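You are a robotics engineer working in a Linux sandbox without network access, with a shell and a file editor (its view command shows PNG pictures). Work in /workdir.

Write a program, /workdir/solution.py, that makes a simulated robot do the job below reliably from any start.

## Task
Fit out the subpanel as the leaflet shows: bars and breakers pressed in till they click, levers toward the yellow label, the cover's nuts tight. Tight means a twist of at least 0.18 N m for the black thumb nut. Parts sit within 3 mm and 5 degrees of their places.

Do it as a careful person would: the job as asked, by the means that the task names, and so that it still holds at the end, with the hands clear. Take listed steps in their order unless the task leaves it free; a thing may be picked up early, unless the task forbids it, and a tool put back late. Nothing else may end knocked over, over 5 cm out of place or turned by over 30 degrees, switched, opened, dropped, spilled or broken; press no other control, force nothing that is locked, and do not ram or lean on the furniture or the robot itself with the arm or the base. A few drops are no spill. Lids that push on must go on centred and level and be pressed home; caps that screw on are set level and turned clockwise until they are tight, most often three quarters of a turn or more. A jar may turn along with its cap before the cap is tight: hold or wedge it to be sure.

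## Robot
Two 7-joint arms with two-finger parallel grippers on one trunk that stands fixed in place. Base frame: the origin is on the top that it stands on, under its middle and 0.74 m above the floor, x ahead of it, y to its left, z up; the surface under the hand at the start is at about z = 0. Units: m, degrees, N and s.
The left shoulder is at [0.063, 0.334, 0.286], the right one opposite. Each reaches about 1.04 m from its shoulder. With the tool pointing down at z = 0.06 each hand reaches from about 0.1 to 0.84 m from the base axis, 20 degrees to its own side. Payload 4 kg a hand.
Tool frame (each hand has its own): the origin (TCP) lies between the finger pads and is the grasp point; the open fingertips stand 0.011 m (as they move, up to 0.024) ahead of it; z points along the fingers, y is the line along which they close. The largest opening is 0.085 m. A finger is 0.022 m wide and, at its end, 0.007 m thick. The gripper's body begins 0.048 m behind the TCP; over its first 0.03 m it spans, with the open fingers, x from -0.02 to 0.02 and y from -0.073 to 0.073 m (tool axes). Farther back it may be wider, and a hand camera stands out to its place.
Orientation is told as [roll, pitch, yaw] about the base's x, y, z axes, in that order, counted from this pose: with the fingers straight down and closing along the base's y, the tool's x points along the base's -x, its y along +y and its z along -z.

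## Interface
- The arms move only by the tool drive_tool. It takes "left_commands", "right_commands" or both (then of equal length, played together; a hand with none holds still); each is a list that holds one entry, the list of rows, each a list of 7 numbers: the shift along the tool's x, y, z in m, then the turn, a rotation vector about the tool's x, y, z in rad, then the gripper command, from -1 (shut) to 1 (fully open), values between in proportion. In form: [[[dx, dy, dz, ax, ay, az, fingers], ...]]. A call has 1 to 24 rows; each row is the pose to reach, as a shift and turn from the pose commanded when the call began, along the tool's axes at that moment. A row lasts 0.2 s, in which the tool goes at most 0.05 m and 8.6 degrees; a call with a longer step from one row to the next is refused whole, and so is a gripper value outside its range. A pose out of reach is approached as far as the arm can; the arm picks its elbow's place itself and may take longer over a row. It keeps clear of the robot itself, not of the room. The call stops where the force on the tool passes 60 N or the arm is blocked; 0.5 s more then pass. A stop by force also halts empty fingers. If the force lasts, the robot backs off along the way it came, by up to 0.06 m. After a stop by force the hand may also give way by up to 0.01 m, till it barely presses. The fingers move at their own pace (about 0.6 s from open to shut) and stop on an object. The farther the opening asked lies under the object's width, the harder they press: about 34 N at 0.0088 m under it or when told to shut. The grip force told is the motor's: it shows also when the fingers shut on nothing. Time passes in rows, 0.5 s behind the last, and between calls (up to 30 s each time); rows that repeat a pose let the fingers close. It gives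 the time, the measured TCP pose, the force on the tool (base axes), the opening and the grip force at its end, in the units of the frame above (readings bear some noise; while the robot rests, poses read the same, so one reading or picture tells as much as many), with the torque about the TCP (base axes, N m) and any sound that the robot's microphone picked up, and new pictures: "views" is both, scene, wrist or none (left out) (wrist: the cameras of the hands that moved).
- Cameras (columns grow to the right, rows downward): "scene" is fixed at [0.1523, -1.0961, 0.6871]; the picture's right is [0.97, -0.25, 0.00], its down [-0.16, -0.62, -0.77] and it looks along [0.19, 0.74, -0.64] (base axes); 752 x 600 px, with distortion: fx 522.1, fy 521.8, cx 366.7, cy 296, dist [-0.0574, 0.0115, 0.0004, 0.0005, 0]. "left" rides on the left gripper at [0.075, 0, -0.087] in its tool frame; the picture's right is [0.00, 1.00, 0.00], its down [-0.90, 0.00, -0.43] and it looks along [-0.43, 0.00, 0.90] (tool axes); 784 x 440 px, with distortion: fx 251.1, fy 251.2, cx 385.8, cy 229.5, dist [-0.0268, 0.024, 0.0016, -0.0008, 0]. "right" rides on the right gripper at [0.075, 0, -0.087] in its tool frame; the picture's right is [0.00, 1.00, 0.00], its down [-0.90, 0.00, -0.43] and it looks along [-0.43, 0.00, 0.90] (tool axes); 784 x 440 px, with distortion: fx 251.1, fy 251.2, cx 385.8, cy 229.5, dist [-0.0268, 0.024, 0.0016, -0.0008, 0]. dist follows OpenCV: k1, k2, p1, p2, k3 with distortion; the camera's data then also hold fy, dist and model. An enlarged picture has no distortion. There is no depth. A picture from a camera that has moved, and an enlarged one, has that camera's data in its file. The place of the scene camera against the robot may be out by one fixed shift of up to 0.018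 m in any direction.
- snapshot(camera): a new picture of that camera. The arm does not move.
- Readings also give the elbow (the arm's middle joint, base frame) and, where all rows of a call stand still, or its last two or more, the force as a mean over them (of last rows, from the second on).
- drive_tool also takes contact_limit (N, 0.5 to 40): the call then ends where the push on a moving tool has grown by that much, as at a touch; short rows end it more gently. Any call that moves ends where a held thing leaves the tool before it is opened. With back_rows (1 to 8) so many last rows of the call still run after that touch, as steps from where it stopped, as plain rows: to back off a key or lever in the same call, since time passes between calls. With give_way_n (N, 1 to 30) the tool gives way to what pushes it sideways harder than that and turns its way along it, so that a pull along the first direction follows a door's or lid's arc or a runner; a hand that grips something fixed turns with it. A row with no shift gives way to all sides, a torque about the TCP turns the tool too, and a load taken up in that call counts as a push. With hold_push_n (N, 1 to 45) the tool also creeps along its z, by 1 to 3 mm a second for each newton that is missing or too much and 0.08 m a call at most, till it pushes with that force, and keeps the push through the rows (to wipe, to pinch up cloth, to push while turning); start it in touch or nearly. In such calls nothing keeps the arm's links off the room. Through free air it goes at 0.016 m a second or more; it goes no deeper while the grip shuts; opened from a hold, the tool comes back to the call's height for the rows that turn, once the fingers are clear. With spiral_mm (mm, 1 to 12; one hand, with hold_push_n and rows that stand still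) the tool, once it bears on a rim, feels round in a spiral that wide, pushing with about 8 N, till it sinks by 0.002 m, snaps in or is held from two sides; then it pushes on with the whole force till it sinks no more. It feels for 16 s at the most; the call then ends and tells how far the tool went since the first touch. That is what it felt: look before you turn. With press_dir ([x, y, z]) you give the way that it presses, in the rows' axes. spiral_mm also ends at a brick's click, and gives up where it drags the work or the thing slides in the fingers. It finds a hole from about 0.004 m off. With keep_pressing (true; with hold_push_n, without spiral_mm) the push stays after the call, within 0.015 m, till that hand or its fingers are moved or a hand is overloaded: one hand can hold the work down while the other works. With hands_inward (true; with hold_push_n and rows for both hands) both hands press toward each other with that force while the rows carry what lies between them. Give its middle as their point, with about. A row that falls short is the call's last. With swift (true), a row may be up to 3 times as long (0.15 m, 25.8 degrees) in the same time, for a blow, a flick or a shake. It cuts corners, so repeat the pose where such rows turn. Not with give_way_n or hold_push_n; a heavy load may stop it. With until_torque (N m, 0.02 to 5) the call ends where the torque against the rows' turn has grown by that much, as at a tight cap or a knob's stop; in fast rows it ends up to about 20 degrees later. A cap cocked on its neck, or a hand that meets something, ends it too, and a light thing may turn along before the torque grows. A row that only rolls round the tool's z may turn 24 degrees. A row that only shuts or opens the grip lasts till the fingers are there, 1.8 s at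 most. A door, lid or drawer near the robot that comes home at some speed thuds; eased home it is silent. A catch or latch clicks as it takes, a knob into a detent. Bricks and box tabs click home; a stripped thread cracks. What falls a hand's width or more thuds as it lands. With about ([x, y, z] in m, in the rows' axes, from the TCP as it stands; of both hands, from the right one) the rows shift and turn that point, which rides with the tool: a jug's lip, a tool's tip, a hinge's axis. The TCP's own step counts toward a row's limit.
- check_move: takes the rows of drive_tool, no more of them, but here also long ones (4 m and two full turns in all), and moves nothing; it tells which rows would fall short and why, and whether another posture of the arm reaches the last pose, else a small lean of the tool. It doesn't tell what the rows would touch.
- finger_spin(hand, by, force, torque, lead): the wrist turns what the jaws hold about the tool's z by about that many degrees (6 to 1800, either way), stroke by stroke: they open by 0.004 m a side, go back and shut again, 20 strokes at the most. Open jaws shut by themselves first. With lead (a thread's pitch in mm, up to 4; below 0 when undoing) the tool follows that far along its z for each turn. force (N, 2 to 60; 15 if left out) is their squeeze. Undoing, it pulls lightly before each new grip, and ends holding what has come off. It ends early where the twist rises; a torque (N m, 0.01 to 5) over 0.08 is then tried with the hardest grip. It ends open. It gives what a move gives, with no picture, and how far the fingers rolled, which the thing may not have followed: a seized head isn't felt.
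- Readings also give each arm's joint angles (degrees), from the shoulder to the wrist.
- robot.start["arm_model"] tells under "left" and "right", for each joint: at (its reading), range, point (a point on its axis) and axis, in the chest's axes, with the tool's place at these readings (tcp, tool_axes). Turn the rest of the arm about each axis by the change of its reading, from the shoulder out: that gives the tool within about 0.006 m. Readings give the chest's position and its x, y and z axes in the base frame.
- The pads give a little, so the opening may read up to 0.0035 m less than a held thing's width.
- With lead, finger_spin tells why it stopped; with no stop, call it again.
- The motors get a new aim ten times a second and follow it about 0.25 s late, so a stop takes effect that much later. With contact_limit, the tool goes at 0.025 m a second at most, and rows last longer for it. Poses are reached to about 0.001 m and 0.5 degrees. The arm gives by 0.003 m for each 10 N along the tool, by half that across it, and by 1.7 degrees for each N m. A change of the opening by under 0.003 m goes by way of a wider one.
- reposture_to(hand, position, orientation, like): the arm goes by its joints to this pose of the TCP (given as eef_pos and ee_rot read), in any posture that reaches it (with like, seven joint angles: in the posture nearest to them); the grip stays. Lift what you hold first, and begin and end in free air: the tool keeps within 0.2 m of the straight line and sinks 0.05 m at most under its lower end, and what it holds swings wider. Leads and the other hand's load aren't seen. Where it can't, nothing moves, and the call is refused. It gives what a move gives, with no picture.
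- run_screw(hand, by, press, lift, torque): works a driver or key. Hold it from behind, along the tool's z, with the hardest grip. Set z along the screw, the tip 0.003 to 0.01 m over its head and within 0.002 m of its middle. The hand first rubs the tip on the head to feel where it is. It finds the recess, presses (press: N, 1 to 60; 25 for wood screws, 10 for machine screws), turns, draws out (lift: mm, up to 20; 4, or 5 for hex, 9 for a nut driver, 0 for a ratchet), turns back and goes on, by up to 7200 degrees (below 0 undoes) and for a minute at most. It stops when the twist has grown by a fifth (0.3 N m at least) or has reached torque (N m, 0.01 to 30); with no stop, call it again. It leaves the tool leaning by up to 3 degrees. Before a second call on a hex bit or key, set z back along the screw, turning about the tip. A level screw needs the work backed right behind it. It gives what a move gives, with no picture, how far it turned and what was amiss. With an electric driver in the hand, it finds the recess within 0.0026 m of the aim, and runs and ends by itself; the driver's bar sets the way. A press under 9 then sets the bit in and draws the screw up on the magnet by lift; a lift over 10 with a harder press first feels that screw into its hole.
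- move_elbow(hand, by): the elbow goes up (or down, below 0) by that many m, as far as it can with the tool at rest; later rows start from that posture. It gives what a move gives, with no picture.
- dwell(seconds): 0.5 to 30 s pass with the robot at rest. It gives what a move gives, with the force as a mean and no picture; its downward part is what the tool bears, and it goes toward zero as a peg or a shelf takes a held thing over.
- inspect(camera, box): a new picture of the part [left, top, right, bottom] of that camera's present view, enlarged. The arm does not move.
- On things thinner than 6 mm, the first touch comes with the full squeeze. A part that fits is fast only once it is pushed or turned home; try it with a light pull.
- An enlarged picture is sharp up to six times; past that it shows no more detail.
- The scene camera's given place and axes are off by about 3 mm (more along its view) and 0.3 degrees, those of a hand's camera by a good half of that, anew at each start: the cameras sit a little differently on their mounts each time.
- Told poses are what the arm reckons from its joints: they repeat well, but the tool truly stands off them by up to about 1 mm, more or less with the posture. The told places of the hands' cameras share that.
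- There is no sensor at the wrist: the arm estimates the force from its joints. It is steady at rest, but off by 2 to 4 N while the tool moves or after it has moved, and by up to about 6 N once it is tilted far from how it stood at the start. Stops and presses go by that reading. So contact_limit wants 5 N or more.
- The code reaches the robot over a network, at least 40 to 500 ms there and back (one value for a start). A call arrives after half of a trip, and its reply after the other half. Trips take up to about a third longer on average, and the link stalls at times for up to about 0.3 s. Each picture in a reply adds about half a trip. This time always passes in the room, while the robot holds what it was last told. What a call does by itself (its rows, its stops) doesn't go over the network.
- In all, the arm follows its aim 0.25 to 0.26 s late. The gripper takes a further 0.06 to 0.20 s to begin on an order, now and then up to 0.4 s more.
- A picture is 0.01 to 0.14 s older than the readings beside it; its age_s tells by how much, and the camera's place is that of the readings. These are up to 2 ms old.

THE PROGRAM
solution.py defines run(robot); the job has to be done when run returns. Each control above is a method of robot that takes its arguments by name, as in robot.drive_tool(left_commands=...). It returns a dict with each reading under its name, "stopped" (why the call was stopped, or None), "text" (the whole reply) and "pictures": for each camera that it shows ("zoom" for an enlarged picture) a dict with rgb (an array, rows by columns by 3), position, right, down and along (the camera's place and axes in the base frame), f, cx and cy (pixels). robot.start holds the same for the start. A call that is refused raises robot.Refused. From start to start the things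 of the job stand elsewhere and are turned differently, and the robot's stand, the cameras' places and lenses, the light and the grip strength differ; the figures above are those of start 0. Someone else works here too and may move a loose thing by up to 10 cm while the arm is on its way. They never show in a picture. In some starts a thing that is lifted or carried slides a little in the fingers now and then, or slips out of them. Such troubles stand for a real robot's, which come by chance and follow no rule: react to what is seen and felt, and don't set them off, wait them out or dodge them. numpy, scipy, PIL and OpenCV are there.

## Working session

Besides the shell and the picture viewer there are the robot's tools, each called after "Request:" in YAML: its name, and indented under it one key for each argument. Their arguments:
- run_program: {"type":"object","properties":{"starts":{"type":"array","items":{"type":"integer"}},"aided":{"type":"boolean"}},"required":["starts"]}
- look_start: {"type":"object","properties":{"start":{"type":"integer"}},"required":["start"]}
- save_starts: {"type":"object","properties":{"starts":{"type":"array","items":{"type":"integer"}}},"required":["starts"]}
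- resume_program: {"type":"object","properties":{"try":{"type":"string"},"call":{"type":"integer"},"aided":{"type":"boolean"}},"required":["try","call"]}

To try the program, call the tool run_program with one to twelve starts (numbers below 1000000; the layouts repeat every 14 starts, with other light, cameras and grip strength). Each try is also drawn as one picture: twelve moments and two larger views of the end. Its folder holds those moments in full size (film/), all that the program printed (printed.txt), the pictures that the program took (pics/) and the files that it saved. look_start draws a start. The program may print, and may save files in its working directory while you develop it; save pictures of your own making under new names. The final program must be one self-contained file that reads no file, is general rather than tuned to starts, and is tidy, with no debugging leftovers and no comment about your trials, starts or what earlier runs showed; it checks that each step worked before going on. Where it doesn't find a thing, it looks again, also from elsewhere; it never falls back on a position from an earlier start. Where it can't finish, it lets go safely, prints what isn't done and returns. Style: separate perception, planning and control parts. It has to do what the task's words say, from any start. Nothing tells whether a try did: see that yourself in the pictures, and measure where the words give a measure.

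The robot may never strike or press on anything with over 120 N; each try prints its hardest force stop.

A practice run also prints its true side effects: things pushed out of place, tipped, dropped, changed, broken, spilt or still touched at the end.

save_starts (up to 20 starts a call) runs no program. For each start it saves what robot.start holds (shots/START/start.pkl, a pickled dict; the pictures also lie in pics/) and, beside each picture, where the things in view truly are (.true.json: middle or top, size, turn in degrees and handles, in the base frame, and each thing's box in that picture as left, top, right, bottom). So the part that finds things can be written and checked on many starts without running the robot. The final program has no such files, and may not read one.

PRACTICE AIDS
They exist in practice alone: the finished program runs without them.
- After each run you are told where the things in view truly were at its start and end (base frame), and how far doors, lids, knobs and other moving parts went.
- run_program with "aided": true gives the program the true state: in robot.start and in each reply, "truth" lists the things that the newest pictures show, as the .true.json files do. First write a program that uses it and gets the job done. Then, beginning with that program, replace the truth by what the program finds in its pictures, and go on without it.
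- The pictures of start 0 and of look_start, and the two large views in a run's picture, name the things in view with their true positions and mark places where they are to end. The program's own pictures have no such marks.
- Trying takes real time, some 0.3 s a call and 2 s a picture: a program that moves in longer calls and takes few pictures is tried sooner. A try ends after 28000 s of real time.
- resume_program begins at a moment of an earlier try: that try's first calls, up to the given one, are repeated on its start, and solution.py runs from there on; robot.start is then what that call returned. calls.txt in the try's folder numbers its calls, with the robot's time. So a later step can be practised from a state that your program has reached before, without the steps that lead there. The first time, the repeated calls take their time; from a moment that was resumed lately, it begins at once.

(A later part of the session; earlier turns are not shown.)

```bash
cd /workdir; cat src/45_plan.py
```

```text
# ======================================================================================================================
# Planning: room, routes and grips
# ======================================================================================================================

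TRAVEL_HEIGHT = 0.13
# How much wider than a part the fingers open to take it (the first that there is room for), and to let it go.
SLACKS, RELEASE = (12 * MM, 8 * MM, 5 * MM), 8 * MM
LEEWAY = 6 * MM
# How far a loose part may stand from where it was seen in the survey.
LOOSE_DOUBT = 3 * MM
FITTING_LEANS = (0, 7.5, 15, 22.5)
# The mast's pole between the arms, as balls.
POLE = (np.linspace((0, 0, 0.1), (-0.12, 0, 0.8), 30), np.full(30, 0.024))

# A part's pose in the tool's frame, its width between the pads, the tool's lean, and whether the hold serves for fitting.
Hold = collections.namedtuple('Hold', 'pose width cost lean fits')
# The posture from which a hand can come straight down to a pose with its fingers so far open, and a cost for tightness.
Access = collections.namedtuple('Access', 'joints opening cost')
# One trip of a part: to a `seat` in the housing's frame, or else to a `place` on the table.
Transfer = collections.namedtuple('Transfer', 'cost arm part hold seat place')
Pick = collections.namedtuple('Pick', 'cost arm hold joints')
WayIn = collections.namedtuple('WayIn', 'arm hold seat access')
# Strokes that turn a nut clockwise by `arc` degrees from the yaw `first` in its seat; `joints` is the posture above that.
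Strokes = collections.namedtuple('Strokes', 'cost arm hold first arc joints')
View = collections.namedtuple('View', 'arm joints yaw offset')


def cheapest(options):
    return min(options, key=lambda option: option.cost, default=None)


def travel(postures):
    """About how many seconds the arm needs to pass through the postures."""
    return sum(0.8 + math.degrees(np.abs(b - a).max()) / 20 for a, b in itertools.pairwise(postures))


def yaw_gap(a, b):
    return abs((a - b + 180) % 360 - 180)


def hold_for(grip, lean, less=0.0):
    """The hold with the tool leaning about the line along which the fingers close, and drawn back by `less`."""
    tool = frame(grip.centre) @ grip.facing @ turn('y', lean) @ frame(axes=TOOL_DOWN)
    return Hold(inverse(tool @ shift(z=grip.bite - less - fingertip(grip.width))), grip.width,
                abs(lean) / 5 + less / MM, abs(lean), False)


@functools.cache
def holds_of(kind):
    """All the ways to hold a part, the plainest first."""
    holds = []
    for (number, grip), lean in itertools.product(enumerate(kind.grips + kind.spare_grips), np.arange(-135, 136, 7.5)):
        spare, corner = number >= len(kind.grips), 9 * MM * np.abs([math.sin(math.radians(lean)),
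                                                                    math.cos(math.radians(lean))]).min()
        fits = not spare and abs(lean) in FITTING_LEANS
        for less in np.arange(0, min(grip.bite + corner, 10 * MM) + 0.01 * MM, 2.5 * MM):
            hold = hold_for(grip, lean, less)
            points = hand_points(inverse(hold.pose), grip.width + 4 * MM)
            if kind.shape.gap(points[np.linalg.norm(points - kind.shape.middle,
                                                    axis=1) < kind.shape.radius + 0.02]).min() > 0.9 * MM:
                holds += [hold._replace(pose=turn('z', flip) @ hold.pose, cost=hold.cost + spare, fits=fits)
                          for flip in (0, 180)]
                fits = False
    return sorted(holds, key=lambda hold: hold.cost)


def from_above(pose, hold, askew=False):
    """Whether the hand comes from above, with its fingers about side by side, to hold a part that is so posed."""
    up = hold.pose[:3, :3] @ pose[2, :3]
    return up[2] < -0.56 and abs(up[1]) < (0.72 if askew else 0.2)


def short_of(grasp):
    """The pose from which the hand comes down to a grasp, without a sideways move between the fingers."""
    return shift(*0.03 * unit(UP - grasp[2, 1] * grasp[:3, 1])) @ grasp


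def ball_gap(points, centres, radii):
    """Each point's distance from the nearest ball."""
    return (cdist(points, centres) - radii).min(1)


@functools.cache
def gripper_points(opening_mm):
    """Points along the gripper's edges, and the corners of its fingertips."""
    sides = [side * (opening_mm / 2 + thickness) * MM for side in (-1, 1) for thickness in (0, 7)]
    return np.vstack([gripper_shape(opening_mm).points,
                      *itertools.product((-11 * MM, 11 * MM), sides, [fingertip(opening_mm * MM)])])


def hand_points(tool, opening, load=None):
    """Points on the gripper, and on the load (a shape and its pose in the tool's frame)."""
    points = gripper_points(round(opening / MM))
    return carry(tool, points if load is None else np.vstack([points, carry(load[1], load[0].points)]))


def raised(tool, opening, load=None):
    """The pose straight above at which the hand and its load pass over everything."""
    return shift(z=max(0.0, TRAVEL_HEIGHT - hand_points(tool, opening, load)[:, 2].min())) @ tool


class Planner:
    """Finds postures, routes and grips that keep clear of the things and of the robot itself.

    A margin is the room that is left beyond what is wanted; it is below zero where things come too close.
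    """

    def __init__(self, table, arms):
        self.table, self.arms, self.failed_grasps = table, arms, []
        self.parking = {arm: arm.chain.solve(pointing_down(0.17, arm.outward * 0.67, 0.30, -60 * arm.outward))
                        for arm in arms}

    def other(self, arm):
        return self.arms[1 - self.arms.index(arm)]

    def gaps(self, points, without=(), floor=0.0):
        """Each point's distance from the floor's level and the things, as far as it is under 6 cm."""
        gaps = np.minimum(points[:, 2] - floor, 0.06)
        for thing in self.table.things(without):
            local = carry(inverse(thing.pose), points)
            near = (np.abs(local - thing.shape.middle) < thing.shape.size / 2 + 0.06).all(1)
            if near.any():
                gaps[near] = np.minimum(gaps[near], thing.shape.gap(local[near]) - (LOOSE_DOUBT if thing.kind else 0))
        return gaps

    def arm_margin(self, arm, joints, points, other_joints, without=()):
        """The margin of the links and the given points of the hand to the robot, and of the links to the things."""
        centres, radii, link = arm.chain.links(joints)
        other = self.other(arm).chain
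        hand = carry(other.forward(other_joints)[0], [(0, 0, -0.02), (0, 0, -0.09), (0.06, 0, -0.12)])
        balls = [np.concatenate(v) for v in zip(other.links(other_joints), (hand, np.full(3, 0.075)), POLE)]
        moving = link > 0
        return min(ball_gap(points[::3], *balls).min() - 0.015,
                   ball_gap(points[::3], centres[link < 2], radii[link < 2]).min() - 0.012,
                   (ball_gap(centres[moving], *balls) - radii[moving]).min() - 0.015,
                   (self.gaps(centres[moving], without) - radii[moving]).min() + 0.01)

    def travel_margin(self, arm, joints, opening, load=None, other_joints=None):
        """The margin of a posture that the arm passes through on its travels."""
        points = hand_points(arm.chain.forward(joints)[0], opening, load)
        return min(points[:, 2].min() - (TRAVEL_HEIGHT - 0.015), self.gaps(points[::3]).min() - 0.015,
                   self.arm_margin(arm, joints, points, self.other(arm).joints if other_joints is None
                                   else other_joints))

    def route(self, arm, goal, load=None):
        """Postures that lead from the present one to the goal, each within a short swing of the one before."""
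        def drawn_in(swing, roll, height):
            joints = arm.chain.solve(pointing_down(*arm.chain.foot + (0.33, 0), height, 0) @ turn('z', 180))
            return np.r_[arm.chain.swing(swing), joints[1:6], roll[6]]

        def margin(joints):
            return self.travel_margin(arm, joints, arm.width, load)

        def keeps(postures, least):
            return all(margin(a + share * (b - a)) > least for a, b in itertools.pairwise(postures)
                       for share in np.linspace(0, 1, 2 + int(np.abs(b - a).max() / 0.08))[1:])

        start, ways = arm.joints, [[]]
        for height in (0.25, 0.36):
            first, last = drawn_in(start, start, height), drawn_in(goal, goal, height)
            ways += [[(first + last) / 2], [first], [last], [first, last],
                     [first, drawn_in(start, goal, height), last], [first, drawn_in(goal, start, height), last]]
        backed = [self.backed_off(arm, joints) for joints in (start, goal)]
        ways += [[*before, *way, *after] for way in ways
                 for before, after in (([backed[0]], []), ([], [backed[1]]), ([backed[0]], [backed[1]]))]
        ways.sort(key=lambda way: travel([start, *way, goal]))
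        at_ends = min(0, margin(start), margin(goal))
        for least, way in itertools.product((at_ends - 2 * MM, at_ends - 8 * MM), ways):
            if keeps([start, *way, goal], least):
                return [p for a, b in itertools.pairwise([start, *way, goal])
                        for p in np.linspace(a, b, 2 + int(abs(arm.chain.swing(b) - arm.chain.swing(a)) / 1.2))[1:]]
        raise Trouble(f'the {arm.side} arm has no free way')

    @staticmethod
    def backed_off(arm, joints):
        """A posture near this one with the hand higher and farther from the robot."""
        tool = arm.chain.forward(joints)[0]
        inward = unit(np.r_[arm.chain.foot - tool[:2, 3], 0]) * (np.linalg.norm(arm.chain.foot - tool[:2, 3]) > 0.5)
        posture = arm.chain.solve(frame((0.08, 0, 0.04) + 0.08 * inward) @ tool, joints)
        return joints if posture is None else posture

    def start_cost(self, arm, joints):
        """About how long it takes to clear the other arm away, calibrate this one and bring it into a posture."""
        other = self.other(arm)
        clearing = 0 if self.is_parked(other) else travel([other.joints, self.parking[other]]) + 5
        return clearing + 15 * (not arm.calibrated) + travel([arm.joints, joints])

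    def is_parked(self, arm):
        return distance(arm.pose, arm.chain.forward(self.parking[arm])[0]) < 0.02

    def views(self, arms, point, offsets, height):
        """Postures from which a hand's camera looks down on a point that lies one of the offsets ahead of it."""
        for arm, yaw, offset in itertools.product(arms, range(0, 360, 15), offsets):
            tool = standing(*point[:2], height, yaw) @ pointing_down(CAMERA_ON_TOOL[0, 3] - offset, 0, 0, 0)
            joints = arm.chain.solve(tool)
            if joints is not None and self.travel_margin(arm, joints, FULL_OPENING, None,
                                                         self.parking[self.other(arm)]) > 0.01:
                yield View(arm, joints, yaw, offset)

    def search_view(self, point, earlier):
        """A view of the point, from another side than the earlier ones."""
        def cost(view):
            novelty = min([90, *(yaw_gap(view.yaw, v.yaw) for v in earlier)])
            return self.start_cost(view.arm, view.joints) + 100 * view.offset - novelty / 3
        return min(self.views(self.arms, point, (0.07, 0.17), 0.26), key=cost, default=None)

    def second_view(self, arm, point):
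        """A view of the point with this hand, from another side than its present one."""
        yaw = yaw_of(arm.pose @ frame(axes=TOOL_DOWN))
        views = (view for view in self.views([arm], point, (0.07,), 0.2) if yaw_gap(view.yaw, yaw) > 50)
        return min(views, key=lambda view: travel([arm.joints, view.joints]), default=None)

    def housing_views(self, arm):
        """Three views of the housing from far apart, if possible facing its long walls."""
        housing = self.table.housing.pose

        def merit(views):
            apart = min(yaw_gap(a.yaw, b.yaw) for a, b in itertools.combinations(views, 2))
            walls = sum(any(v.offset > 0.15 and yaw_gap(v.yaw, yaw_of(housing) + side) < 25 for v in views)
                        for side in (90, -90))
            return min(apart, 80) + 40 * walls - travel([arm.joints, *(v.joints for v in views)])

        views = sorted(self.views([arm], housing[:3, 3], (0.1, 0.2), 0.24), key=lambda v: v.joints[6])
        triples = [*itertools.combinations(views, 3), *itertools.combinations(views[::-1], 3)]
        if not triples:
            raise Trouble(f'the {arm.side} hand cannot look at the housing')
        return max(triples, key=merit)

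    def access(self, arm, pose, hold, part, slacks=(RELEASE,), leeway=0.0):
        """How the arm gets down to the part in this hold, were the part at this pose; None if it cannot.

        With a leeway, a plan that was made before is kept although the margins have shrunk a little. A part that
        lies askew may lean on another, on which the fingers must not close.
        """
        tool, load, without = pose @ inverse(hold.pose), (part.shape, hold.pose), [part]
        if (joints := arm.chain.solve(tool, leeway=leeway)) is None:
            return None
        floor = min(carry(pose, part.shape.points)[:, 2].min(), 4 * MM)

        def clearance(slack):
            points = hand_points(tool, min(hold.width + slack, FULL_OPENING))
            return min(self.gaps(points, without, floor).min(), slack / 2)

        slack = max(slacks, key=clearance)
        opening, gap = min(hold.width + slack, FULL_OPENING), clearance(slack)
        if part.askew and pose is part.pose:
            gap = min(gap, self.gaps(hand_points(tool, hold.width), without, floor).min())
        if gap < 1.2 * MM - leeway / 8:
            return None
        top, margin, at_limit, wrist_bend = raised(tool, opening, load), np.inf, np.inf, np.inf
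        for share in (0, 0.5, 1):
            tool_there = blend(tool, top, share)
            if (joints := arm.chain.solve(tool_there, joints, leeway)) is None:
                return None
            points = hand_points(tool_there, opening, load)
            margin = min(margin, self.arm_margin(arm, joints, points, self.parking[self.other(arm)], without))
            at_limit = min(at_limit, np.degrees(np.minimum(joints - arm.chain.low, arm.chain.high - joints)).min())
            wrist_bend = min(wrist_bend, abs(math.degrees(joints[5])))
            if margin < -leeway:
                return None
        cost = 2 * max(0, slacks[0] / 2 - gap) / MM + 0.5 * max(0, 14 - hand_points(tool, opening)[:, 2].min() / MM)
        cost += 0.5 * max(0, 10 - at_limit) + 0.6 * max(0, 35 - wrist_bend) + max(0, 12 - margin / MM)
        cost += 25 * sum(distance(tool, t) < 0.006 and angle_between(tool, t) < 20 for t in self.failed_grasps)
        return Access(joints, opening, cost)

    def ways_in(self, part, seat):
        """The ways to bring a part into the seat. The tool leans only as far as it must to have room."""
        ways, known = [], {}
        for lean in FITTING_LEANS:
            holds = [hold for hold in holds_of(part.kind) if hold.fits and hold.lean == lean]
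            for arm, hold, degrees in itertools.product(self.arms, holds, part.kind.turns):
                turned = seat @ turn('z', degrees)
                key = arm, (np.round(turned @ inverse(hold.pose), 3) + 0.0).tobytes()
                if key not in known:
                    known[key] = self.access(arm, self.table.housing.pose @ turned, hold, part)
                if known[key]:
                    ways.append(WayIn(arm, hold, turned, known[key]))
            if any(way.access.cost < 7 for way in ways):
                break
        return ways

    def fitting(self, part, pose, ways):
        """The best trip straight into the seat by one of these ways, for a part at this pose; or None."""
        transfers = []
        for _, group in itertools.groupby(ways if tilt_of(pose) < 15 else (), lambda way: (way.arm, id(way.hold))):
            group = list(group)
            if pick := self.access(group[0].arm, pose, group[0].hold, part, SLACKS):
                for arm, hold, seat, put in group:
                    cost = self.start_cost(arm, pick.joints) + travel([pick.joints,
                                                                       put.joints]) + pick.cost + 2 * put.cost
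                    transfers.append(Transfer(cost + hold.cost, arm, part, hold, seat, None))
        return cheapest(transfers)

    def strokes(self, seat):
        """The best strokes for running a nut down at this seat, or None. The tool leans only where it has no room to roll."""
        nut, options = Thing(NUT.shape, self.table.housing.pose @ seat, NUT), []
        for size in FITTING_LEANS:
            for arm, lean in itertools.product(self.arms, {size, -size}):
                hold = hold_for(NUT.grips[0], lean)
                free = [self.access(arm, nut.pose @ turn('z', -15 * i), hold, nut, SLACKS[:1]) for i in range(24)] * 2
                for first, count in itertools.product(range(24), range(4, 14)):
                    arc = free[first:first + count]
                    if all(arc) and np.abs(np.diff([access.joints for access in arc], axis=0)).max() < 1:
                        cost = self.start_cost(arm, arc[0].joints) + 4 * max(access.cost for access in arc) + 600 / (count - 1) + 5 * size
                        options.append(Strokes(cost, arm, hold, -15 * first, 15 * (count - 1), arc[0].joints))
            if options and cheapest(options).cost < 100:
                break
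        return cheapest(options)

    def free_spots(self, part, seat):
        """Spots on the bare table, the handiest for this part and its seat first."""
        room = self.table.room[self.table.room[:, 2] > part.shape.size[:2].min() / 2 + 0.02]
        room = room[self.gaps(np.c_[room[:, :2], np.full(len(room), 0.07)], [part]) > 0.035]
        from_feet = cdist(room[:, :2], [arm.chain.foot for arm in self.arms]).min(1)
        goal = carry(self.table.housing.pose, seat[:3, 3])
        cost = np.linalg.norm(room[:, :2] - goal[:2], axis=1) + 0.5 * np.linalg.norm(room[:, :2] - part.middle[:2],
                                                                                     axis=1)
        cost += 5 * np.maximum(0, 0.25 - from_feet) - 4 * np.minimum(room[:, 2], 0.07)
        spots = []
        for spot in room[np.argsort(cost), :2]:
            if all(np.linalg.norm(spot - other) > 0.05 for other in spots):
                spots.append(spot)
        return spots[:25]

    def fits_on_table(self, part, pose):
        points = carry(pose, part.shape.points[::5])
        room = self.table.room[cdist(points[:, :2], self.table.room[:, :2]).argmin(1), 2]
        gaps = [shape.gap(carry(inverse(at), points)).min() for shape, at in self.table.bodies([part])]
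        return room.min() > 0.014 and min(gaps) > 0.025

    def places(self, part, seat, rest):
        """Poses on the table in which the part can be laid, a list for each spot."""
        for spot in self.free_spots(part, seat):
            poses = [standing(*spot, 0, yaw) @ rest for yaw in range(0, 360, 30)]
            yield [pose for pose in poses if self.fits_on_table(part, pose)]

    def setting_down(self, part, picks, places, onward):
        """The best trip with one of the picks to one of the places. `onward` tells the cost of going on from a place."""
        transfers = []
        for poses in places:
            puts = [Transfer(pick.cost + travel([pick.joints, put.joints]) + put.cost, pick.arm, part, pick.hold, None,
                             pose)
                    for pose, pick in itertools.product(poses, picks)
                    if (put := self.access(pick.arm, pose, pick.hold, part))]
            options = {id(put.place): put for put in sorted(puts, key=lambda put: -put.cost)}
            for put in sorted(options.values(), key=lambda put: put.cost)[:6]:
                if following := onward(put.place):
                    transfers.append(put._replace(cost=put.cost + following.cost))
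            if len(transfers) > 5:
                break
        return cheapest(transfers)

    def picks(self, part, pose, rest, count):
        """The best few ways to take up a part at this pose so that it can be laid down in the given rest."""
        picks = []
        for hold in holds_of(part.kind):
            if len(picks) >= count and 2 * hold.cost > sorted(pick.cost for pick in picks)[count - 1]:
                break
            serves = from_above(pose, hold, part.askew) and from_above(rest, hold)
            for arm in self.arms if serves and hand_points(rest @ inverse(hold.pose),
                                                           hold.width + RELEASE)[:, 2].min() > 1.5 * MM else ():
                if access := self.access(arm, pose, hold, part, SLACKS):
                    cost = 2 * hold.cost + access.cost + 0.5 * self.start_cost(arm, access.joints)
                    picks.append(Pick(cost, arm, hold, access.joints))
        picks.sort(key=lambda pick: pick.cost)
        return picks[:count] + [pick for pick in picks[count:] if pick.arm is not picks[0].arm][:1]

    def relay(self, part, seat, ways):
        """A trip to a better place on the table, for a part that lies too near an arm's foot, too far off or tumbled."""
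        def onward(rest, place):
            if tilt_of(rest) == 0:
                return self.fitting(part, place, ways)
            return cheapest(pick for better in part.kind.better_rests(rest)
                            for pick in self.picks(part, place, better, 1))

        lying = part.kind.rest_of(part.pose)
        for rest in [*part.kind.better_rests(lying), lying]:
            picks = self.picks(part, part.pose, rest, 3)
            if picks and (transfer := self.setting_down(part, picks, self.places(part, seat, rest),
                                                        functools.partial(onward, rest))):
                return transfer
        return None

    def transfer(self, kind, seat):
        """The next trip that brings a part of this kind to the seat, or nearer to it. One that lies askew may be in the way and goes first."""
        parts = sorted((part for part in self.table.parts if part.kind is kind), key=lambda part: tilt_of(part.pose))
        parts = [part for part in parts if part.askew] or parts
        ways = self.ways_in(parts[0], seat) if parts else []
        direct = cheapest(filter(None, (self.fitting(part, part.pose, ways) for part in parts)))
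        return direct or next(filter(None, (self.relay(part, seat, ways) for part in parts if ways)), None)

    def laying_aside(self, arm, part, hold, seat):
        """Where an arm can lay down the part that it holds, or None."""
        pick = Pick(0, arm, hold, arm.joints)
        for rest in part.kind.rests:
            if from_above(rest, hold) and (transfer := self.setting_down(part, [pick], self.places(part, seat, rest),
                                                                         lambda _: pick)):
                return transfer.place
        return None
```

```bash
cd /workdir; cat src/60_arm.py
```

```text
# ======================================================================================================================
# Control: one arm
# ======================================================================================================================

class Link:
    """The line to the robot. It keeps the last readings, and whether the last sound was that of a catch taking."""

    def __init__(self, robot):
        self.robot, self.readings, self.clicked = robot, dict(robot.start), False

    def call(self, control, **arguments):
        try:
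            reply = getattr(self.robot, control)(**arguments)
        except self.robot.Refused as refusal:
            raise Trouble(f'{control} was refused: {refusal}') from None
        for sound in re.findall('snap|click|pop', str(reply.get('heard'))):
            self.clicked = sound != 'pop'
        self.readings.update(reply)
        return reply


class Arm:
    """Moves one hand by poses in the base frame and takes its camera's pictures."""

    def __init__(self, link, side):
        self.link, self.side, self.outward = link, side, 1 if side == 'left' else -1
        self.chain = Chain(link.readings, side)
        self.aim, self.opening, self.stopped = self.pose, FULL_OPENING, None
        self.camera_fix, self.calibrated = np.zeros(6), False
        lens = link.readings['pictures'][side]
        self.focal, self.centre = lens['f'], np.array([lens['cx'], lens['cy']])
        self.picture_size = np.array(lens['rgb'].shape[1::-1])

    def reading(self, name):
        return np.array(self.link.readings[f'{self.side}_{name}'], float)

    @property
    def pose(self):
        return frame(self.reading('eef_pos'),
                     Rotation.from_euler('xyz', self.reading('ee_rot'), degrees=True).as_matrix() @ TOOL_DOWN)

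    @property
    def joints(self):
        return np.radians(self.reading('joint angles'))

    @property
    def width(self):
        return float(self.reading('gripper_width'))

    def command(self, control, goal, **arguments):
        """Make a call that should end at the goal. Returns whether it got there without a stop."""
        self.stopped = self.link.call(control, **arguments)['stopped']
        self.aim = self.pose if self.stopped or goal is None else goal
        return not self.stopped

    def rows(self, poses, openings):
        rows = []
        for pose, opening in zip(poses, openings):
            step, fingers = inverse(self.aim) @ pose, float(np.clip(2 * opening / FULL_OPENING - 1, -1, 1))
            rows.append([*step[:3, 3].tolist(), *rotation_vector(step[:3, :3]).tolist(), fingers])
        return {f'{self.side}_commands': [rows]}

    def follow(self, poses, **options):
        """Drive through the poses, one to a row. Returns whether the last one was commanded without a stop."""
        parts = (poses[first:first + 24] for first in range(0, len(poses), 24))
        return all(self.command('drive_tool', part[-1], views='none', **self.rows(part, [self.opening] * 24), **options)
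                   for part in parts)

    def steps(self, waypoints, step, rest=0):
        """Rows along the waypoints, none longer than `step` or 7.5 degrees, easing in and out."""
        poses = [self.aim, *waypoints]
        lengths = [max(distance(a, b) / step, angle_between(a, b) / 7.5, 1e-6) for a, b in itertools.pairwise(poses)]
        marks = np.r_[0, np.cumsum(lengths)]
        sizes = np.ones(math.ceil(marks[-1] - 1e-3) or 1)
        if len(sizes) > 2:
            sizes = np.r_[0.35, 0.7, sizes[2:], 0.65, 0.3]
        rows = []
        for mark in np.cumsum(sizes) / sizes.sum() * marks[-1]:
            i = min(np.searchsorted(marks, mark, 'right') - 1, len(lengths) - 1)
            rows.append(blend(poses[i], poses[i + 1], min(1.0, (mark - marks[i]) / lengths[i])))
        return rows + rows[-1:] * rest

    def move(self, *waypoints, step=0.044, rest=0, **options):
        return self.follow(self.steps(waypoints, step, rest), **options)

    def settle(self, target):
        """Go to a pose nearby in free air and take out what error remains."""
        self.move(target, step=0.02, rest=1)
        for _ in range(2):
            if distance(self.pose, target) < 0.3 * MM and angle_between(self.pose, target) < 0.25:
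                break
            self.aim = self.pose
            self.follow([target] * 2)

    def lower(self, depth, force):
        """Go straight down slowly until the push has grown by the force. Returns whether it did."""
        return not self.move(shift(z=-depth) @ self.aim, step=1.8 * MM, contact_limit=force)

    def reposture(self, joints, halvings=4):
        """Go by the joints to a posture, in shorter stretches if the way is refused as a whole."""
        pose = self.chain.forward(joints)[0]
        angles = Rotation.from_matrix(pose[:3, :3] @ TOOL_DOWN).as_euler('xyz', degrees=True)
        try:
            return self.command('reposture_to', pose, hand=self.side, position=pose[:3, 3].tolist(),
                                orientation=angles.tolist(),
                                like=np.degrees(joints).tolist())
        except Trouble:
            if not halvings:
                raise
        return all(self.reposture(goal, halvings - 1) for goal in ((self.joints + joints) / 2, joints))

    def set_fingers(self, opening):
        self.opening = min(opening, FULL_OPENING)
        self.follow([self.aim])

    def stroke(self, poses, squeeze, stages):
        """Shut the fingers to `squeeze` and turn through the poses, in so many stages.

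        Returns whether the opening changed from stage to stage: the pads then slide over the ridges of what they hold.
        """
        self.set_fingers(squeeze)
        widths = [self.width]
        for stage in np.array_split(poses, stages):
            if not self.follow(list(stage)):
                raise Trouble(f'the {self.side} hand was stopped: {self.stopped}')
            widths.append(self.width)
        return np.ptp(widths) > 0.5 * MM

    def meets_torque(self, torque, degrees):
        """Turn what is between the fingers clockwise, by so many degrees at most. Returns whether it resists with the torque."""
        self.command('finger_spin', None, hand=self.side, by=degrees, force=30, torque=torque, lead=THREAD_PITCH / MM)
        self.opening = self.width
        return 'torque' in str(self.stopped)

    def look(self, points, margin=0.0):
        """An enlarged picture that holds these points and a margin around them."""
        local = carry(inverse(self.pose @ CAMERA_ON_TOOL), np.atleast_2d(points))
        depth = np.maximum(local[:, 2:], 0.02)
        pixels, border = self.centre + self.focal * local[:, :2] / depth, self.focal * margin / depth + 4
        low, high = (np.clip(v, 0, self.picture_size) for v in ((pixels - border).min(0), (pixels + border).max(0)))
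        size = self.picture_size * max(((high - low) / self.picture_size).max(), 1 / 6)
        corner = np.clip((low + high - size) / 2, 0, self.picture_size - size)
        return self.picture(corner, size)

    def look_around(self, share):
        """A picture of a share of the camera's view, on the side away from the fingers."""
        return self.picture(np.array([self.picture_size[0] * (1 - share) / 2, 0]), self.picture_size * share)

    def picture(self, corner, size):
        reply = self.link.call('inspect', camera=self.side, box=[int(round(v)) for v in (*corner, *(corner + size))])
        return Picture(reply['pictures']['zoom'], self.camera_fix, self.pose, self.width)
```

```bash
cd /workdir; cat src/70_job.py
```

```text
# ======================================================================================================================
# Control: the job
# ======================================================================================================================

class Fitter:
    """Works through the leaflet's steps with one arm at a time, while the other waits out of the way."""

    ATTEMPTS, SEARCHES = 20, 3
    HOVER = 4 * MM
    TIGHTENING_TORQUE = 0.25
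    # Where to try next, when a part does not go into its seat: x and y in millimetres, and degrees.
    FEELERS = [standing(x * MM, y * MM, 0, yaw) for x, y, yaw in (
        (0, 0, 0), (0, 0, 0), (0.9, 0, 0), (-0.9, 0, 0), (0, 0.9, 0), (0, -0.9, 0), (0, 0, 0.35), (0, 0, -0.35),
        (1.8, 0, 0), (-1.8, 0, 0), (0, 1.8, 0), (0, -1.8, 0))]

    def __init__(self, robot):
        self.link, self.table = Link(robot), Table()
        self.arms = [Arm(self.link, 'left'), Arm(self.link, 'right')]
        self.planner = Planner(self.table, self.arms)
        self.steps = list(STEPS)
        self.arm, self.held, self.hold, self.taken = self.arms[0], None, None, None
        self.last_seen, self.searches, self.label_known, self.placed = [], 0, False, None

    # Moving about

    @property
    def load(self):
        return self.held and (self.held.shape, self.hold.pose)

    def go(self, arm, joints):
        if np.abs(joints - arm.joints).max() < 0.02:
            return
        for posture in self.planner.route(arm, joints, self.load):
            arrived = arm.reposture(posture)
            self.check_grip()
            if not arrived:
                raise Trouble(f'the {arm.side} arm was stopped: {arm.stopped}')

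    def take_over(self, arm):
        """Clear the other arm away, so that this one can work."""
        other = self.planner.other(arm)
        if not self.planner.is_parked(other):
            self.go(other, self.planner.parking[other])
        self.arm = arm

    def prepare(self, arm):
        self.take_over(arm)
        if not arm.calibrated:
            self.study_housing()

    def rise(self):
        top = raised(self.arm.aim, self.arm.width, self.load)
        if distance(top, self.arm.aim) > 3 * MM:
            self.arm.move(top, step=0.02, rest=1)
        self.check_grip()

    def go_and_open(self, arm, joints):
        self.go(arm, joints)
        arm.set_fingers(FULL_OPENING)

    # Finding the things

    def missing(self):
        needed = collections.Counter(kind for kind, _ in self.steps)
        return list((needed - collections.Counter(part.kind for part in self.table.parts)).elements())

    def survey(self):
        """Look over the whole table with both hands, until the housing is found."""
        outer_first = sorted(self.arms, key=lambda arm: -abs(arm.pose[1, 3]))
        for x, aside in ((0.33, 0.0), (0.3, -0.08), (0.36, 0.06)):
            def station(arm, y):
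                return arm.chain.solve(pointing_down(x, arm.outward * (y + aside), 0.34, -90 * arm.outward))

            for arm in outer_first[::-1]:
                self.go(arm, station(arm, 0.6))
            pictures = []
            for self.arm in outer_first:
                for y in (0.6, 0.35, 0.09):
                    self.go_and_open(self.arm, station(self.arm, y))
                    pictures.append(self.arm.look_around(0.65))
                if self.arm is outer_first[0]:
                    self.go(self.arm, self.planner.parking[self.arm])
            housing = find_housing(pictures)
            if housing.score > 0.45:
                self.table.housing, self.table.span = Thing(HOUSING, housing.pose), find_span(pictures)
                leaflet = find_leaflet(pictures, [(HOUSING, housing.pose)])
                if leaflet.score > 0.3:
                    self.table.leaflet = Thing(LEAFLET, leaflet.pose)
                self.take_stock(pictures)
                self.table.room = find_room(pictures, self.table)
                return
        raise Trouble('the housing was not found')

    def forget(self, part):
        self.last_seen.insert(0, part.middle)
        self.table.parts.remove(part)

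    def take_stock(self, pictures):
        """Drop the parts that are no longer where they were, and find those that are missing."""
        for part in list(self.table.parts):
            others = self.table.bodies([part])
            views = [p for p in pictures if in_plain_view(p, part.middle, others)
                     and unit(p.eye - part.middle)[2] > 0.8]
            if views and part.kind is not COVER and max(seen_again(p, part, others).score for p in views) < 0.35:
                self.forget(part)
        self.table.parts += find_parts(pictures, self.missing(), self.table)

    def look_at(self, place, earlier):
        """Take stock in a new picture of a place, from another side than the earlier views. Returns a list of none or one picture."""
        if not (view := self.planner.search_view(place, earlier[-2:])):
            return []
        earlier.append(view)
        self.take_over(view.arm)
        self.go_and_open(view.arm, view.joints)
        pictures = [view.arm.look_around(0.7)]
        self.take_stock(pictures)
        return pictures

    def search_near(self, kind, seat, place):
        """Look for a part around a place from three sides, unless it shows plainly before that."""
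        known, views, pictures, doubtful = list(self.table.parts), [], [], []
        for _ in range(3):
            pictures += self.look_at(place, views)
            doubtful += [part for part in self.table.parts if part.kind is kind and part not in known
                         and part.score < 0.75]
            self.table.parts = [part for part in self.table.parts if part not in doubtful]
            if kind not in self.missing():
                return
        fallen = pictures and find_fallen(pictures, kind, place, self.table.housing.pose @ seat, self.table.bodies())
        self.table.parts += sorted(filter(None, [fallen, *doubtful]),
                                   key=lambda part: part.score + 0.05 * (not part.askew))[-1:]

    def search(self, kind, seat):
        """Look for a missing part where something was last seen, and then all over the table."""
        start, views = self.last_seen[0] if self.last_seen else self.arm.pose[:3, 3], []
        for place in self.last_seen[:2]:
            if kind in self.missing():
                self.search_near(kind, seat, place)
        grid = [np.array([x, y, 0]) for x in (0.2, 0.42)
                for y in np.linspace(self.table.span[0] + 0.13, self.table.span[1] - 0.13, 6)]
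        for place in sorted(grid, key=lambda place: np.linalg.norm(place - start)):
            if kind in self.missing():
                self.look_at(place, views)
        if not self.missing():
            self.last_seen.clear()

    def study_housing(self):
        """From three sides: find the camera's true place on the working hand, and the wall that bears the label."""
        arm, housing = self.arm, self.table.housing
        pictures = []
        for view in self.planner.housing_views(arm):
            self.go_and_open(arm, view.joints)
            pictures.append(arm.look(housing.corners))
        fit = calibrate(pictures, housing, self.table.bodies([housing]))
        if fit.score < 0.6:
            arm.camera_fix[:] = 0
            self.find_housing_again(pictures)
            raise Trouble('the housing is not where it was')
        housing.pose = fit.pose
        if not self.label_known:
            evidence = label_evidence(pictures, housing.pose)
            if abs(evidence) < 0.2:
                raise Trouble('the yellow label was not seen')
            housing.pose, self.label_known = housing.pose @ turn('z', 0 if evidence > 0 else 180), True
        arm.calibrated = True

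    def find_housing_again(self, pictures):
        housing = self.table.housing
        fit = find_housing(pictures, housing.shape)
        if fit.score > 0.5:
            housing.pose = fit.pose @ turn('z', 0 if yaw_gap(yaw_of(fit.pose), yaw_of(housing.pose)) < 90 else 180)

    # Taking a part

    def check_grip(self):
        if self.held and self.arm.width < self.hold.width - 5 * MM:
            self.last_seen.insert(0, (self.arm.pose @ self.hold.pose)[:3, 3])
            self.held = None
            raise Trouble('it slipped out of the fingers')

    def watch(self, part, refit):
        """Take a picture of a loose part and bring its pose up to date. Returns the picture, or None if the part has been moved."""
        picture, expected = self.arm.look(part.corners, 0.012), part.pose
        found = refit(picture, part, self.table.bodies([part]))
        if found.score < LEAST_SCORE:
            self.forget(part)
            self.rise()
            self.arm.set_fingers(FULL_OPENING)
            self.take_stock([self.arm.look_around(0.85)])
            raise Trouble('it is not where it was')
        part.pose = part.kind.nearest_alike(found.pose, expected)
        return picture if distance(part.pose, expected) < STAYING else None

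    def pick(self, part, hold):
        arm = self.arm

        def access(greatest_change):
            found = self.planner.access(arm, part.pose, hold, part, SLACKS, LEEWAY)
            if not found or np.abs(found.joints - arm.joints).max() > greatest_change:
                raise Trouble('it lies otherwise than it seemed')
            return found

        self.go_and_open(arm, access(np.inf).joints)
        picture = self.watch(part, refit_resting) or self.watch(part, refit_resting)
        if not picture:
            raise Trouble('it has been moved')
        grasp, opening = part.pose @ inverse(hold.pose), access(0.6).opening
        arm.opening = opening
        self.planner.failed_grasps.append(grasp)
        arm.move(raised(short_of(grasp), opening, (part.shape, hold.pose)), step=0.02, rest=1)
        if not arm.move(short_of(grasp), step=5 * MM, rest=1, contact_limit=8):
            raise Trouble('the hand met something on its way down')
        if not self.watch(part, functools.partial(refit_closer, picture)):
            raise Trouble('it has been moved')
        grasp = part.pose @ inverse(hold.pose)
        arm.settle(short_of(grasp))
        if not arm.move(grasp, step=3 * MM, rest=1, contact_limit=7) and arm.pose[2, 3] > grasp[2, 3] + 2.5 * MM:
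            raise Trouble('the fingers met something')
        in_hand = inverse(arm.pose) @ part.pose
        arm.set_fingers(0)
        if not -3.5 * MM < arm.width - hold.width < 2 * MM:
            arm.set_fingers(opening)
            self.rise()
            self.forget(part)
            raise Trouble('the fingers did not close on it as they should')
        self.planner.failed_grasps.pop()
        self.table.parts.remove(part)
        self.taken = frame((in_hand[0, 3], hold.pose[1, 3], in_hand[2, 3]), hold.pose[:3, :3])
        self.held, self.hold = part, hold._replace(pose=self.taken)
        self.rise()

    # Putting it down

    def tool_for(self, pose):
        return pose @ inverse(self.hold.pose)

    def carry_over(self, pose):
        access = self.planner.access(self.arm, pose, self.hold, self.held, leeway=LEEWAY)
        if not access:
            raise Trouble('the hand cannot get down with it there')
        self.go(self.arm, access.joints)
        self.arm.follow([self.arm.aim])

    def let_go(self):
        part, part.pose = self.held, self.arm.pose @ self.hold.pose
        self.held = None
        self.arm.set_fingers(self.hold.width + RELEASE)
        return part

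    def set_down(self, place):
        self.carry_over(place)
        held = self.arm.pose @ self.hold.pose
        picture = self.arm.look(carry(held, self.held.shape.corners), 0.015)
        fit = refit_held(picture, self.held.shape, self.taken, self.hold.pose, self.table.bodies())
        if fit.score > 0.45 and self.planner.access(self.arm, place, self.hold._replace(pose=fit.pose), self.held,
                                                    leeway=LEEWAY):
            self.hold = self.hold._replace(pose=fit.pose)
        self.arm.move(raised(self.tool_for(place), self.hold.width, self.load), step=0.02)
        if self.arm.move(shift(z=0.008) @ self.tool_for(place), step=5 * MM, contact_limit=7):
            self.arm.lower(0.016, 6)
        self.check_grip()
        if (self.arm.pose @ self.hold.pose)[2, 3] > place[2, 3] + 8 * MM:
            self.table.room[np.linalg.norm(self.table.room[:, :2] - place[:2, 3], axis=1) < 0.08, 2] = 0
            raise Trouble('something is in the way where it should be laid down')
        part = self.let_go()
        part.pose, part.askew = place, False
        self.table.parts.append(part)
        self.rise()

    def sight(self, seat):
        """See in one picture how the part sits in the fingers and where the housing stands."""
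        housing, part = self.table.housing, self.held
        self.check_grip()
        point = carry(housing.pose, seat[:3, 3])
        around = point + 0.06 * np.array([(1, 0, 0), (-1, 0, 0), (0, 1, 0), (0, -1, 0)])
        picture = self.arm.look([*carry(self.arm.pose @ self.hold.pose, part.shape.corners), *around], 0.004)
        held = refit_held(picture, part.shape, self.taken, self.hold.pose, self.table.bodies())
        if held.score < 0.4:
            raise Trouble('it does not sit in the fingers as it should')
        self.hold = self.hold._replace(pose=held.pose)
        fit = refit_housing(picture, housing, [*self.table.bodies([housing]), (part.shape, picture.tool @ held.pose)],
                            point)
        if fit.score < 0.45:
            self.arm.calibrated = False
            raise Trouble('the housing is not where it was')
        housing.pose = fit.pose

    def press(self, seat):
        """Push the part down into its seat. Returns whether it is home."""
        kind = self.held.kind
        self.link.clicked = False
        for force in (8, 16, 24):
            def height():
                return (inverse(self.table.housing.pose @ seat) @ self.arm.pose @ self.hold.pose)[2, 3] - kind.thread

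            self.arm.lower(max(height(), 0) + 0.004 + force * 0.4 * MM, force)
            self.check_grip()
            if self.link.clicked if kind.clicks else height() < 3.5 * MM and force > 8:
                return True
            if height() > 3.5 * MM and force > 8:
                break
        return False

    def install(self, seat):
        arm, housing, kind = self.arm, self.table.housing, self.held.kind

        def over_seat(offset):
            return self.tool_for(housing.pose @ shift(z=kind.lead_in + self.HOVER) @ offset)

        self.carry_over(housing.pose @ seat)
        self.sight(seat)
        if not self.planner.access(arm, housing.pose @ seat, self.hold, self.held, leeway=LEEWAY):
            raise Trouble('it has slid too far in the fingers')
        beside = over_seat(shift(x=kind.aside) @ seat)
        arm.settle(raised(beside, self.hold.width, self.load))
        arm.move(beside, step=5 * MM, rest=1, contact_limit=8)
        for number, feeler in enumerate(self.FEELERS):
            if number < 2:
                self.sight(seat)
            arm.settle(over_seat(seat @ feeler))
            if self.press(seat):
                self.let_go()
                return
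            arm.move(over_seat(seat @ feeler), step=0.01, rest=1)
        raise Trouble('it does not go into its seat')

    def look_at_seat(self, kind, seat):
        housing = self.table.housing
        corners = carry(housing.pose @ seat, kind.shape.corners)
        picture = self.arm.look(corners, 0.03)
        fit = refit_housing(picture, housing, [*self.table.bodies([housing]), (kind.shape, housing.pose @ seat)],
                            corners.mean(0))
        housing.pose = fit.pose if fit.score > 0.45 else housing.pose
        return refit_seated(picture, kind, housing.pose @ seat, self.table.bodies())

    def seen_in_seat(self, kind, seat):
        """From above, with the hand clear: the pose, in its seat's frame, of the part that has been placed there."""
        self.rise()
        point = carry(self.table.housing.pose, seat[:3, 3])
        fit = self.look_at_seat(kind, seat)
        if fit.score < 0.3 and (view := self.planner.second_view(self.arm, point)):
            self.go(self.arm, view.joints)
            fit = self.look_at_seat(kind, seat)
        if fit.score < 0.3:
            self.last_seen.insert(0, point)
            self.placed = None
            raise Trouble('it has not stayed in its seat')
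        return inverse(self.table.housing.pose @ seat) @ fit.pose

    def run_down(self, seat, strokes, offset):
        """Turn a nut that stands so far from its seat, stroke by stroke, until it holds against the hardest grip."""
        arm, hold, height = self.arm, strokes.hold, max(0.0, offset[2])
        angles = strokes.first - np.linspace(0, strokes.arc, 1 + math.ceil(strokes.arc / (8 if hold.lean else 23)))

        def arc():
            return [self.table.housing.pose @ seat @ standing(*offset[:2], height, yaw) @ inverse(hold.pose)
                    for yaw in angles]

        arm.opening = hold.width + SLACKS[0]
        arm.settle(raised(arc()[0], arm.opening))
        if not arm.move(arc()[0], step=5 * MM, rest=1, contact_limit=8):
            raise Trouble('the hand met something on its way down')
        sliding = 0
        for _ in range(math.ceil((height / THREAD_PITCH + 4) * 360 / strokes.arc)):
            stages = min(len(angles) - 1, 4) if height < 1.5 * MM else 1
            sliding = sliding + 1 if arm.stroke(arc()[1:], hold.width - 9 * MM, stages) else 0
            height = max(0.0, height - strokes.arc / 360 * THREAD_PITCH)
            arm.opening = hold.width + RELEASE
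            arm.follow([arm.aim, *arc()[::-1]])
            if sliding > 1:
                return
        raise Trouble('it does not tighten on its stud')

    def tighten(self, seat):
        """Run down the nut that has been set on its stud, try its twist where the hand stands upright, and see that it is down."""
        self.rise()
        strokes = self.planner.strokes(seat)
        if not strokes:
            raise Trouble('there is no room to turn it')
        self.prepare(strokes.arm)
        self.go(strokes.arm, strokes.joints)
        offset = self.seen_in_seat(NUT, seat)[:3, 3]
        self.go(strokes.arm, strokes.joints)
        self.run_down(seat, strokes, offset)
        if not strokes.hold.lean and not self.arm.meets_torque(self.TIGHTENING_TORQUE, min(strokes.arc, 60)):
            raise Trouble('it is not tight yet')
        if self.seen_in_seat(NUT, seat)[2, 3] > max(4.5 * MM, offset[2] - NUT.thread / 2):
            raise Trouble('it is not down yet')

    # The steps

    def regain_order(self, seat):
        """After a setback: get the hand up, and lay down what it holds."""
        self.check_grip()
        self.rise()
        if self.held:
            place = self.planner.laying_aside(self.arm, self.held, self.hold, seat)
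            self.set_down(self.held.pose if place is None else place)

    def fetch(self, kind, seat):
        """Bring a part one trip nearer to its seat, or into it."""
        if kind in self.missing() and self.searches < self.SEARCHES:
            self.search(kind, seat)
            self.searches += kind in self.missing()
        transfer = self.planner.transfer(kind, seat)
        if transfer and not transfer.arm.calibrated:
            self.prepare(transfer.arm)
            transfer = self.planner.transfer(kind, seat)
        if not transfer:
            for part in [part for part in self.table.parts if part.kind is kind]:
                self.forget(part)
            raise Trouble('none is in sight and within reach')
        self.prepare(transfer.arm)
        self.pick(transfer.part, transfer.hold)
        if transfer.seat is None:
            self.set_down(transfer.place)
        else:
            self.install(transfer.seat)
            self.placed = transfer.seat

    def advance(self, kind, seat):
        """Take a step as far as one trip goes. Returns whether the part is fitted now."""
        self.regain_order(seat)
        if self.placed is None:
            self.fetch(kind, seat)
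        if self.placed is None:
            return False
        if kind.thread:
            self.tighten(seat)
        elif np.linalg.norm((offset := self.seen_in_seat(kind, self.placed))[:3, 3]) > 3 * MM and not kind.clicks:
            self.table.parts.append(Thing(kind.shape, self.table.housing.pose @ self.placed @ offset, kind, askew=True))
            self.placed = None
            raise Trouble('it is not home in its seat')
        self.placed = None
        return True

    def do_step(self):
        kind, offset = self.steps[0][0], np.array(self.steps[0][1]) * MM
        self.planner.failed_grasps.clear()
        self.searches = 0
        for _ in range(self.ATTEMPTS):
            try:
                if self.advance(kind, frame(offset)):
                    self.table.housing.shape = self.table.housing.shape.joined(kind.shape, offset)
                    self.steps.pop(0)
                    return
            except Trouble as trouble:
                print(f'{kind.name}: {trouble}')
        raise Trouble(f'the {kind.name} could not be fitted')

    def withdraw(self):
        """Lay down whatever is held, and take both hands clear."""
        try:
            self.regain_order(np.eye(4))
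        except Trouble:
            if self.held:
                self.arm.lower(TRAVEL_HEIGHT + 0.05, 6)
                self.let_go()
                self.rise()
        with contextlib.suppress(Trouble):
            self.take_over(self.planner.other(self.arm))


def run(robot):
    fitter = Fitter(robot)
    try:
        fitter.survey()
        while fitter.steps:
            fitter.do_step()
        print('The subpanel is fitted out.')
    except Exception as trouble:  # Whatever the cause, the hands still have to let go safely.
        print(f'Stopped: {trouble}. Not done: {", ".join(kind.name for kind, _ in fitter.steps)}.')
    fitter.withdraw()
```

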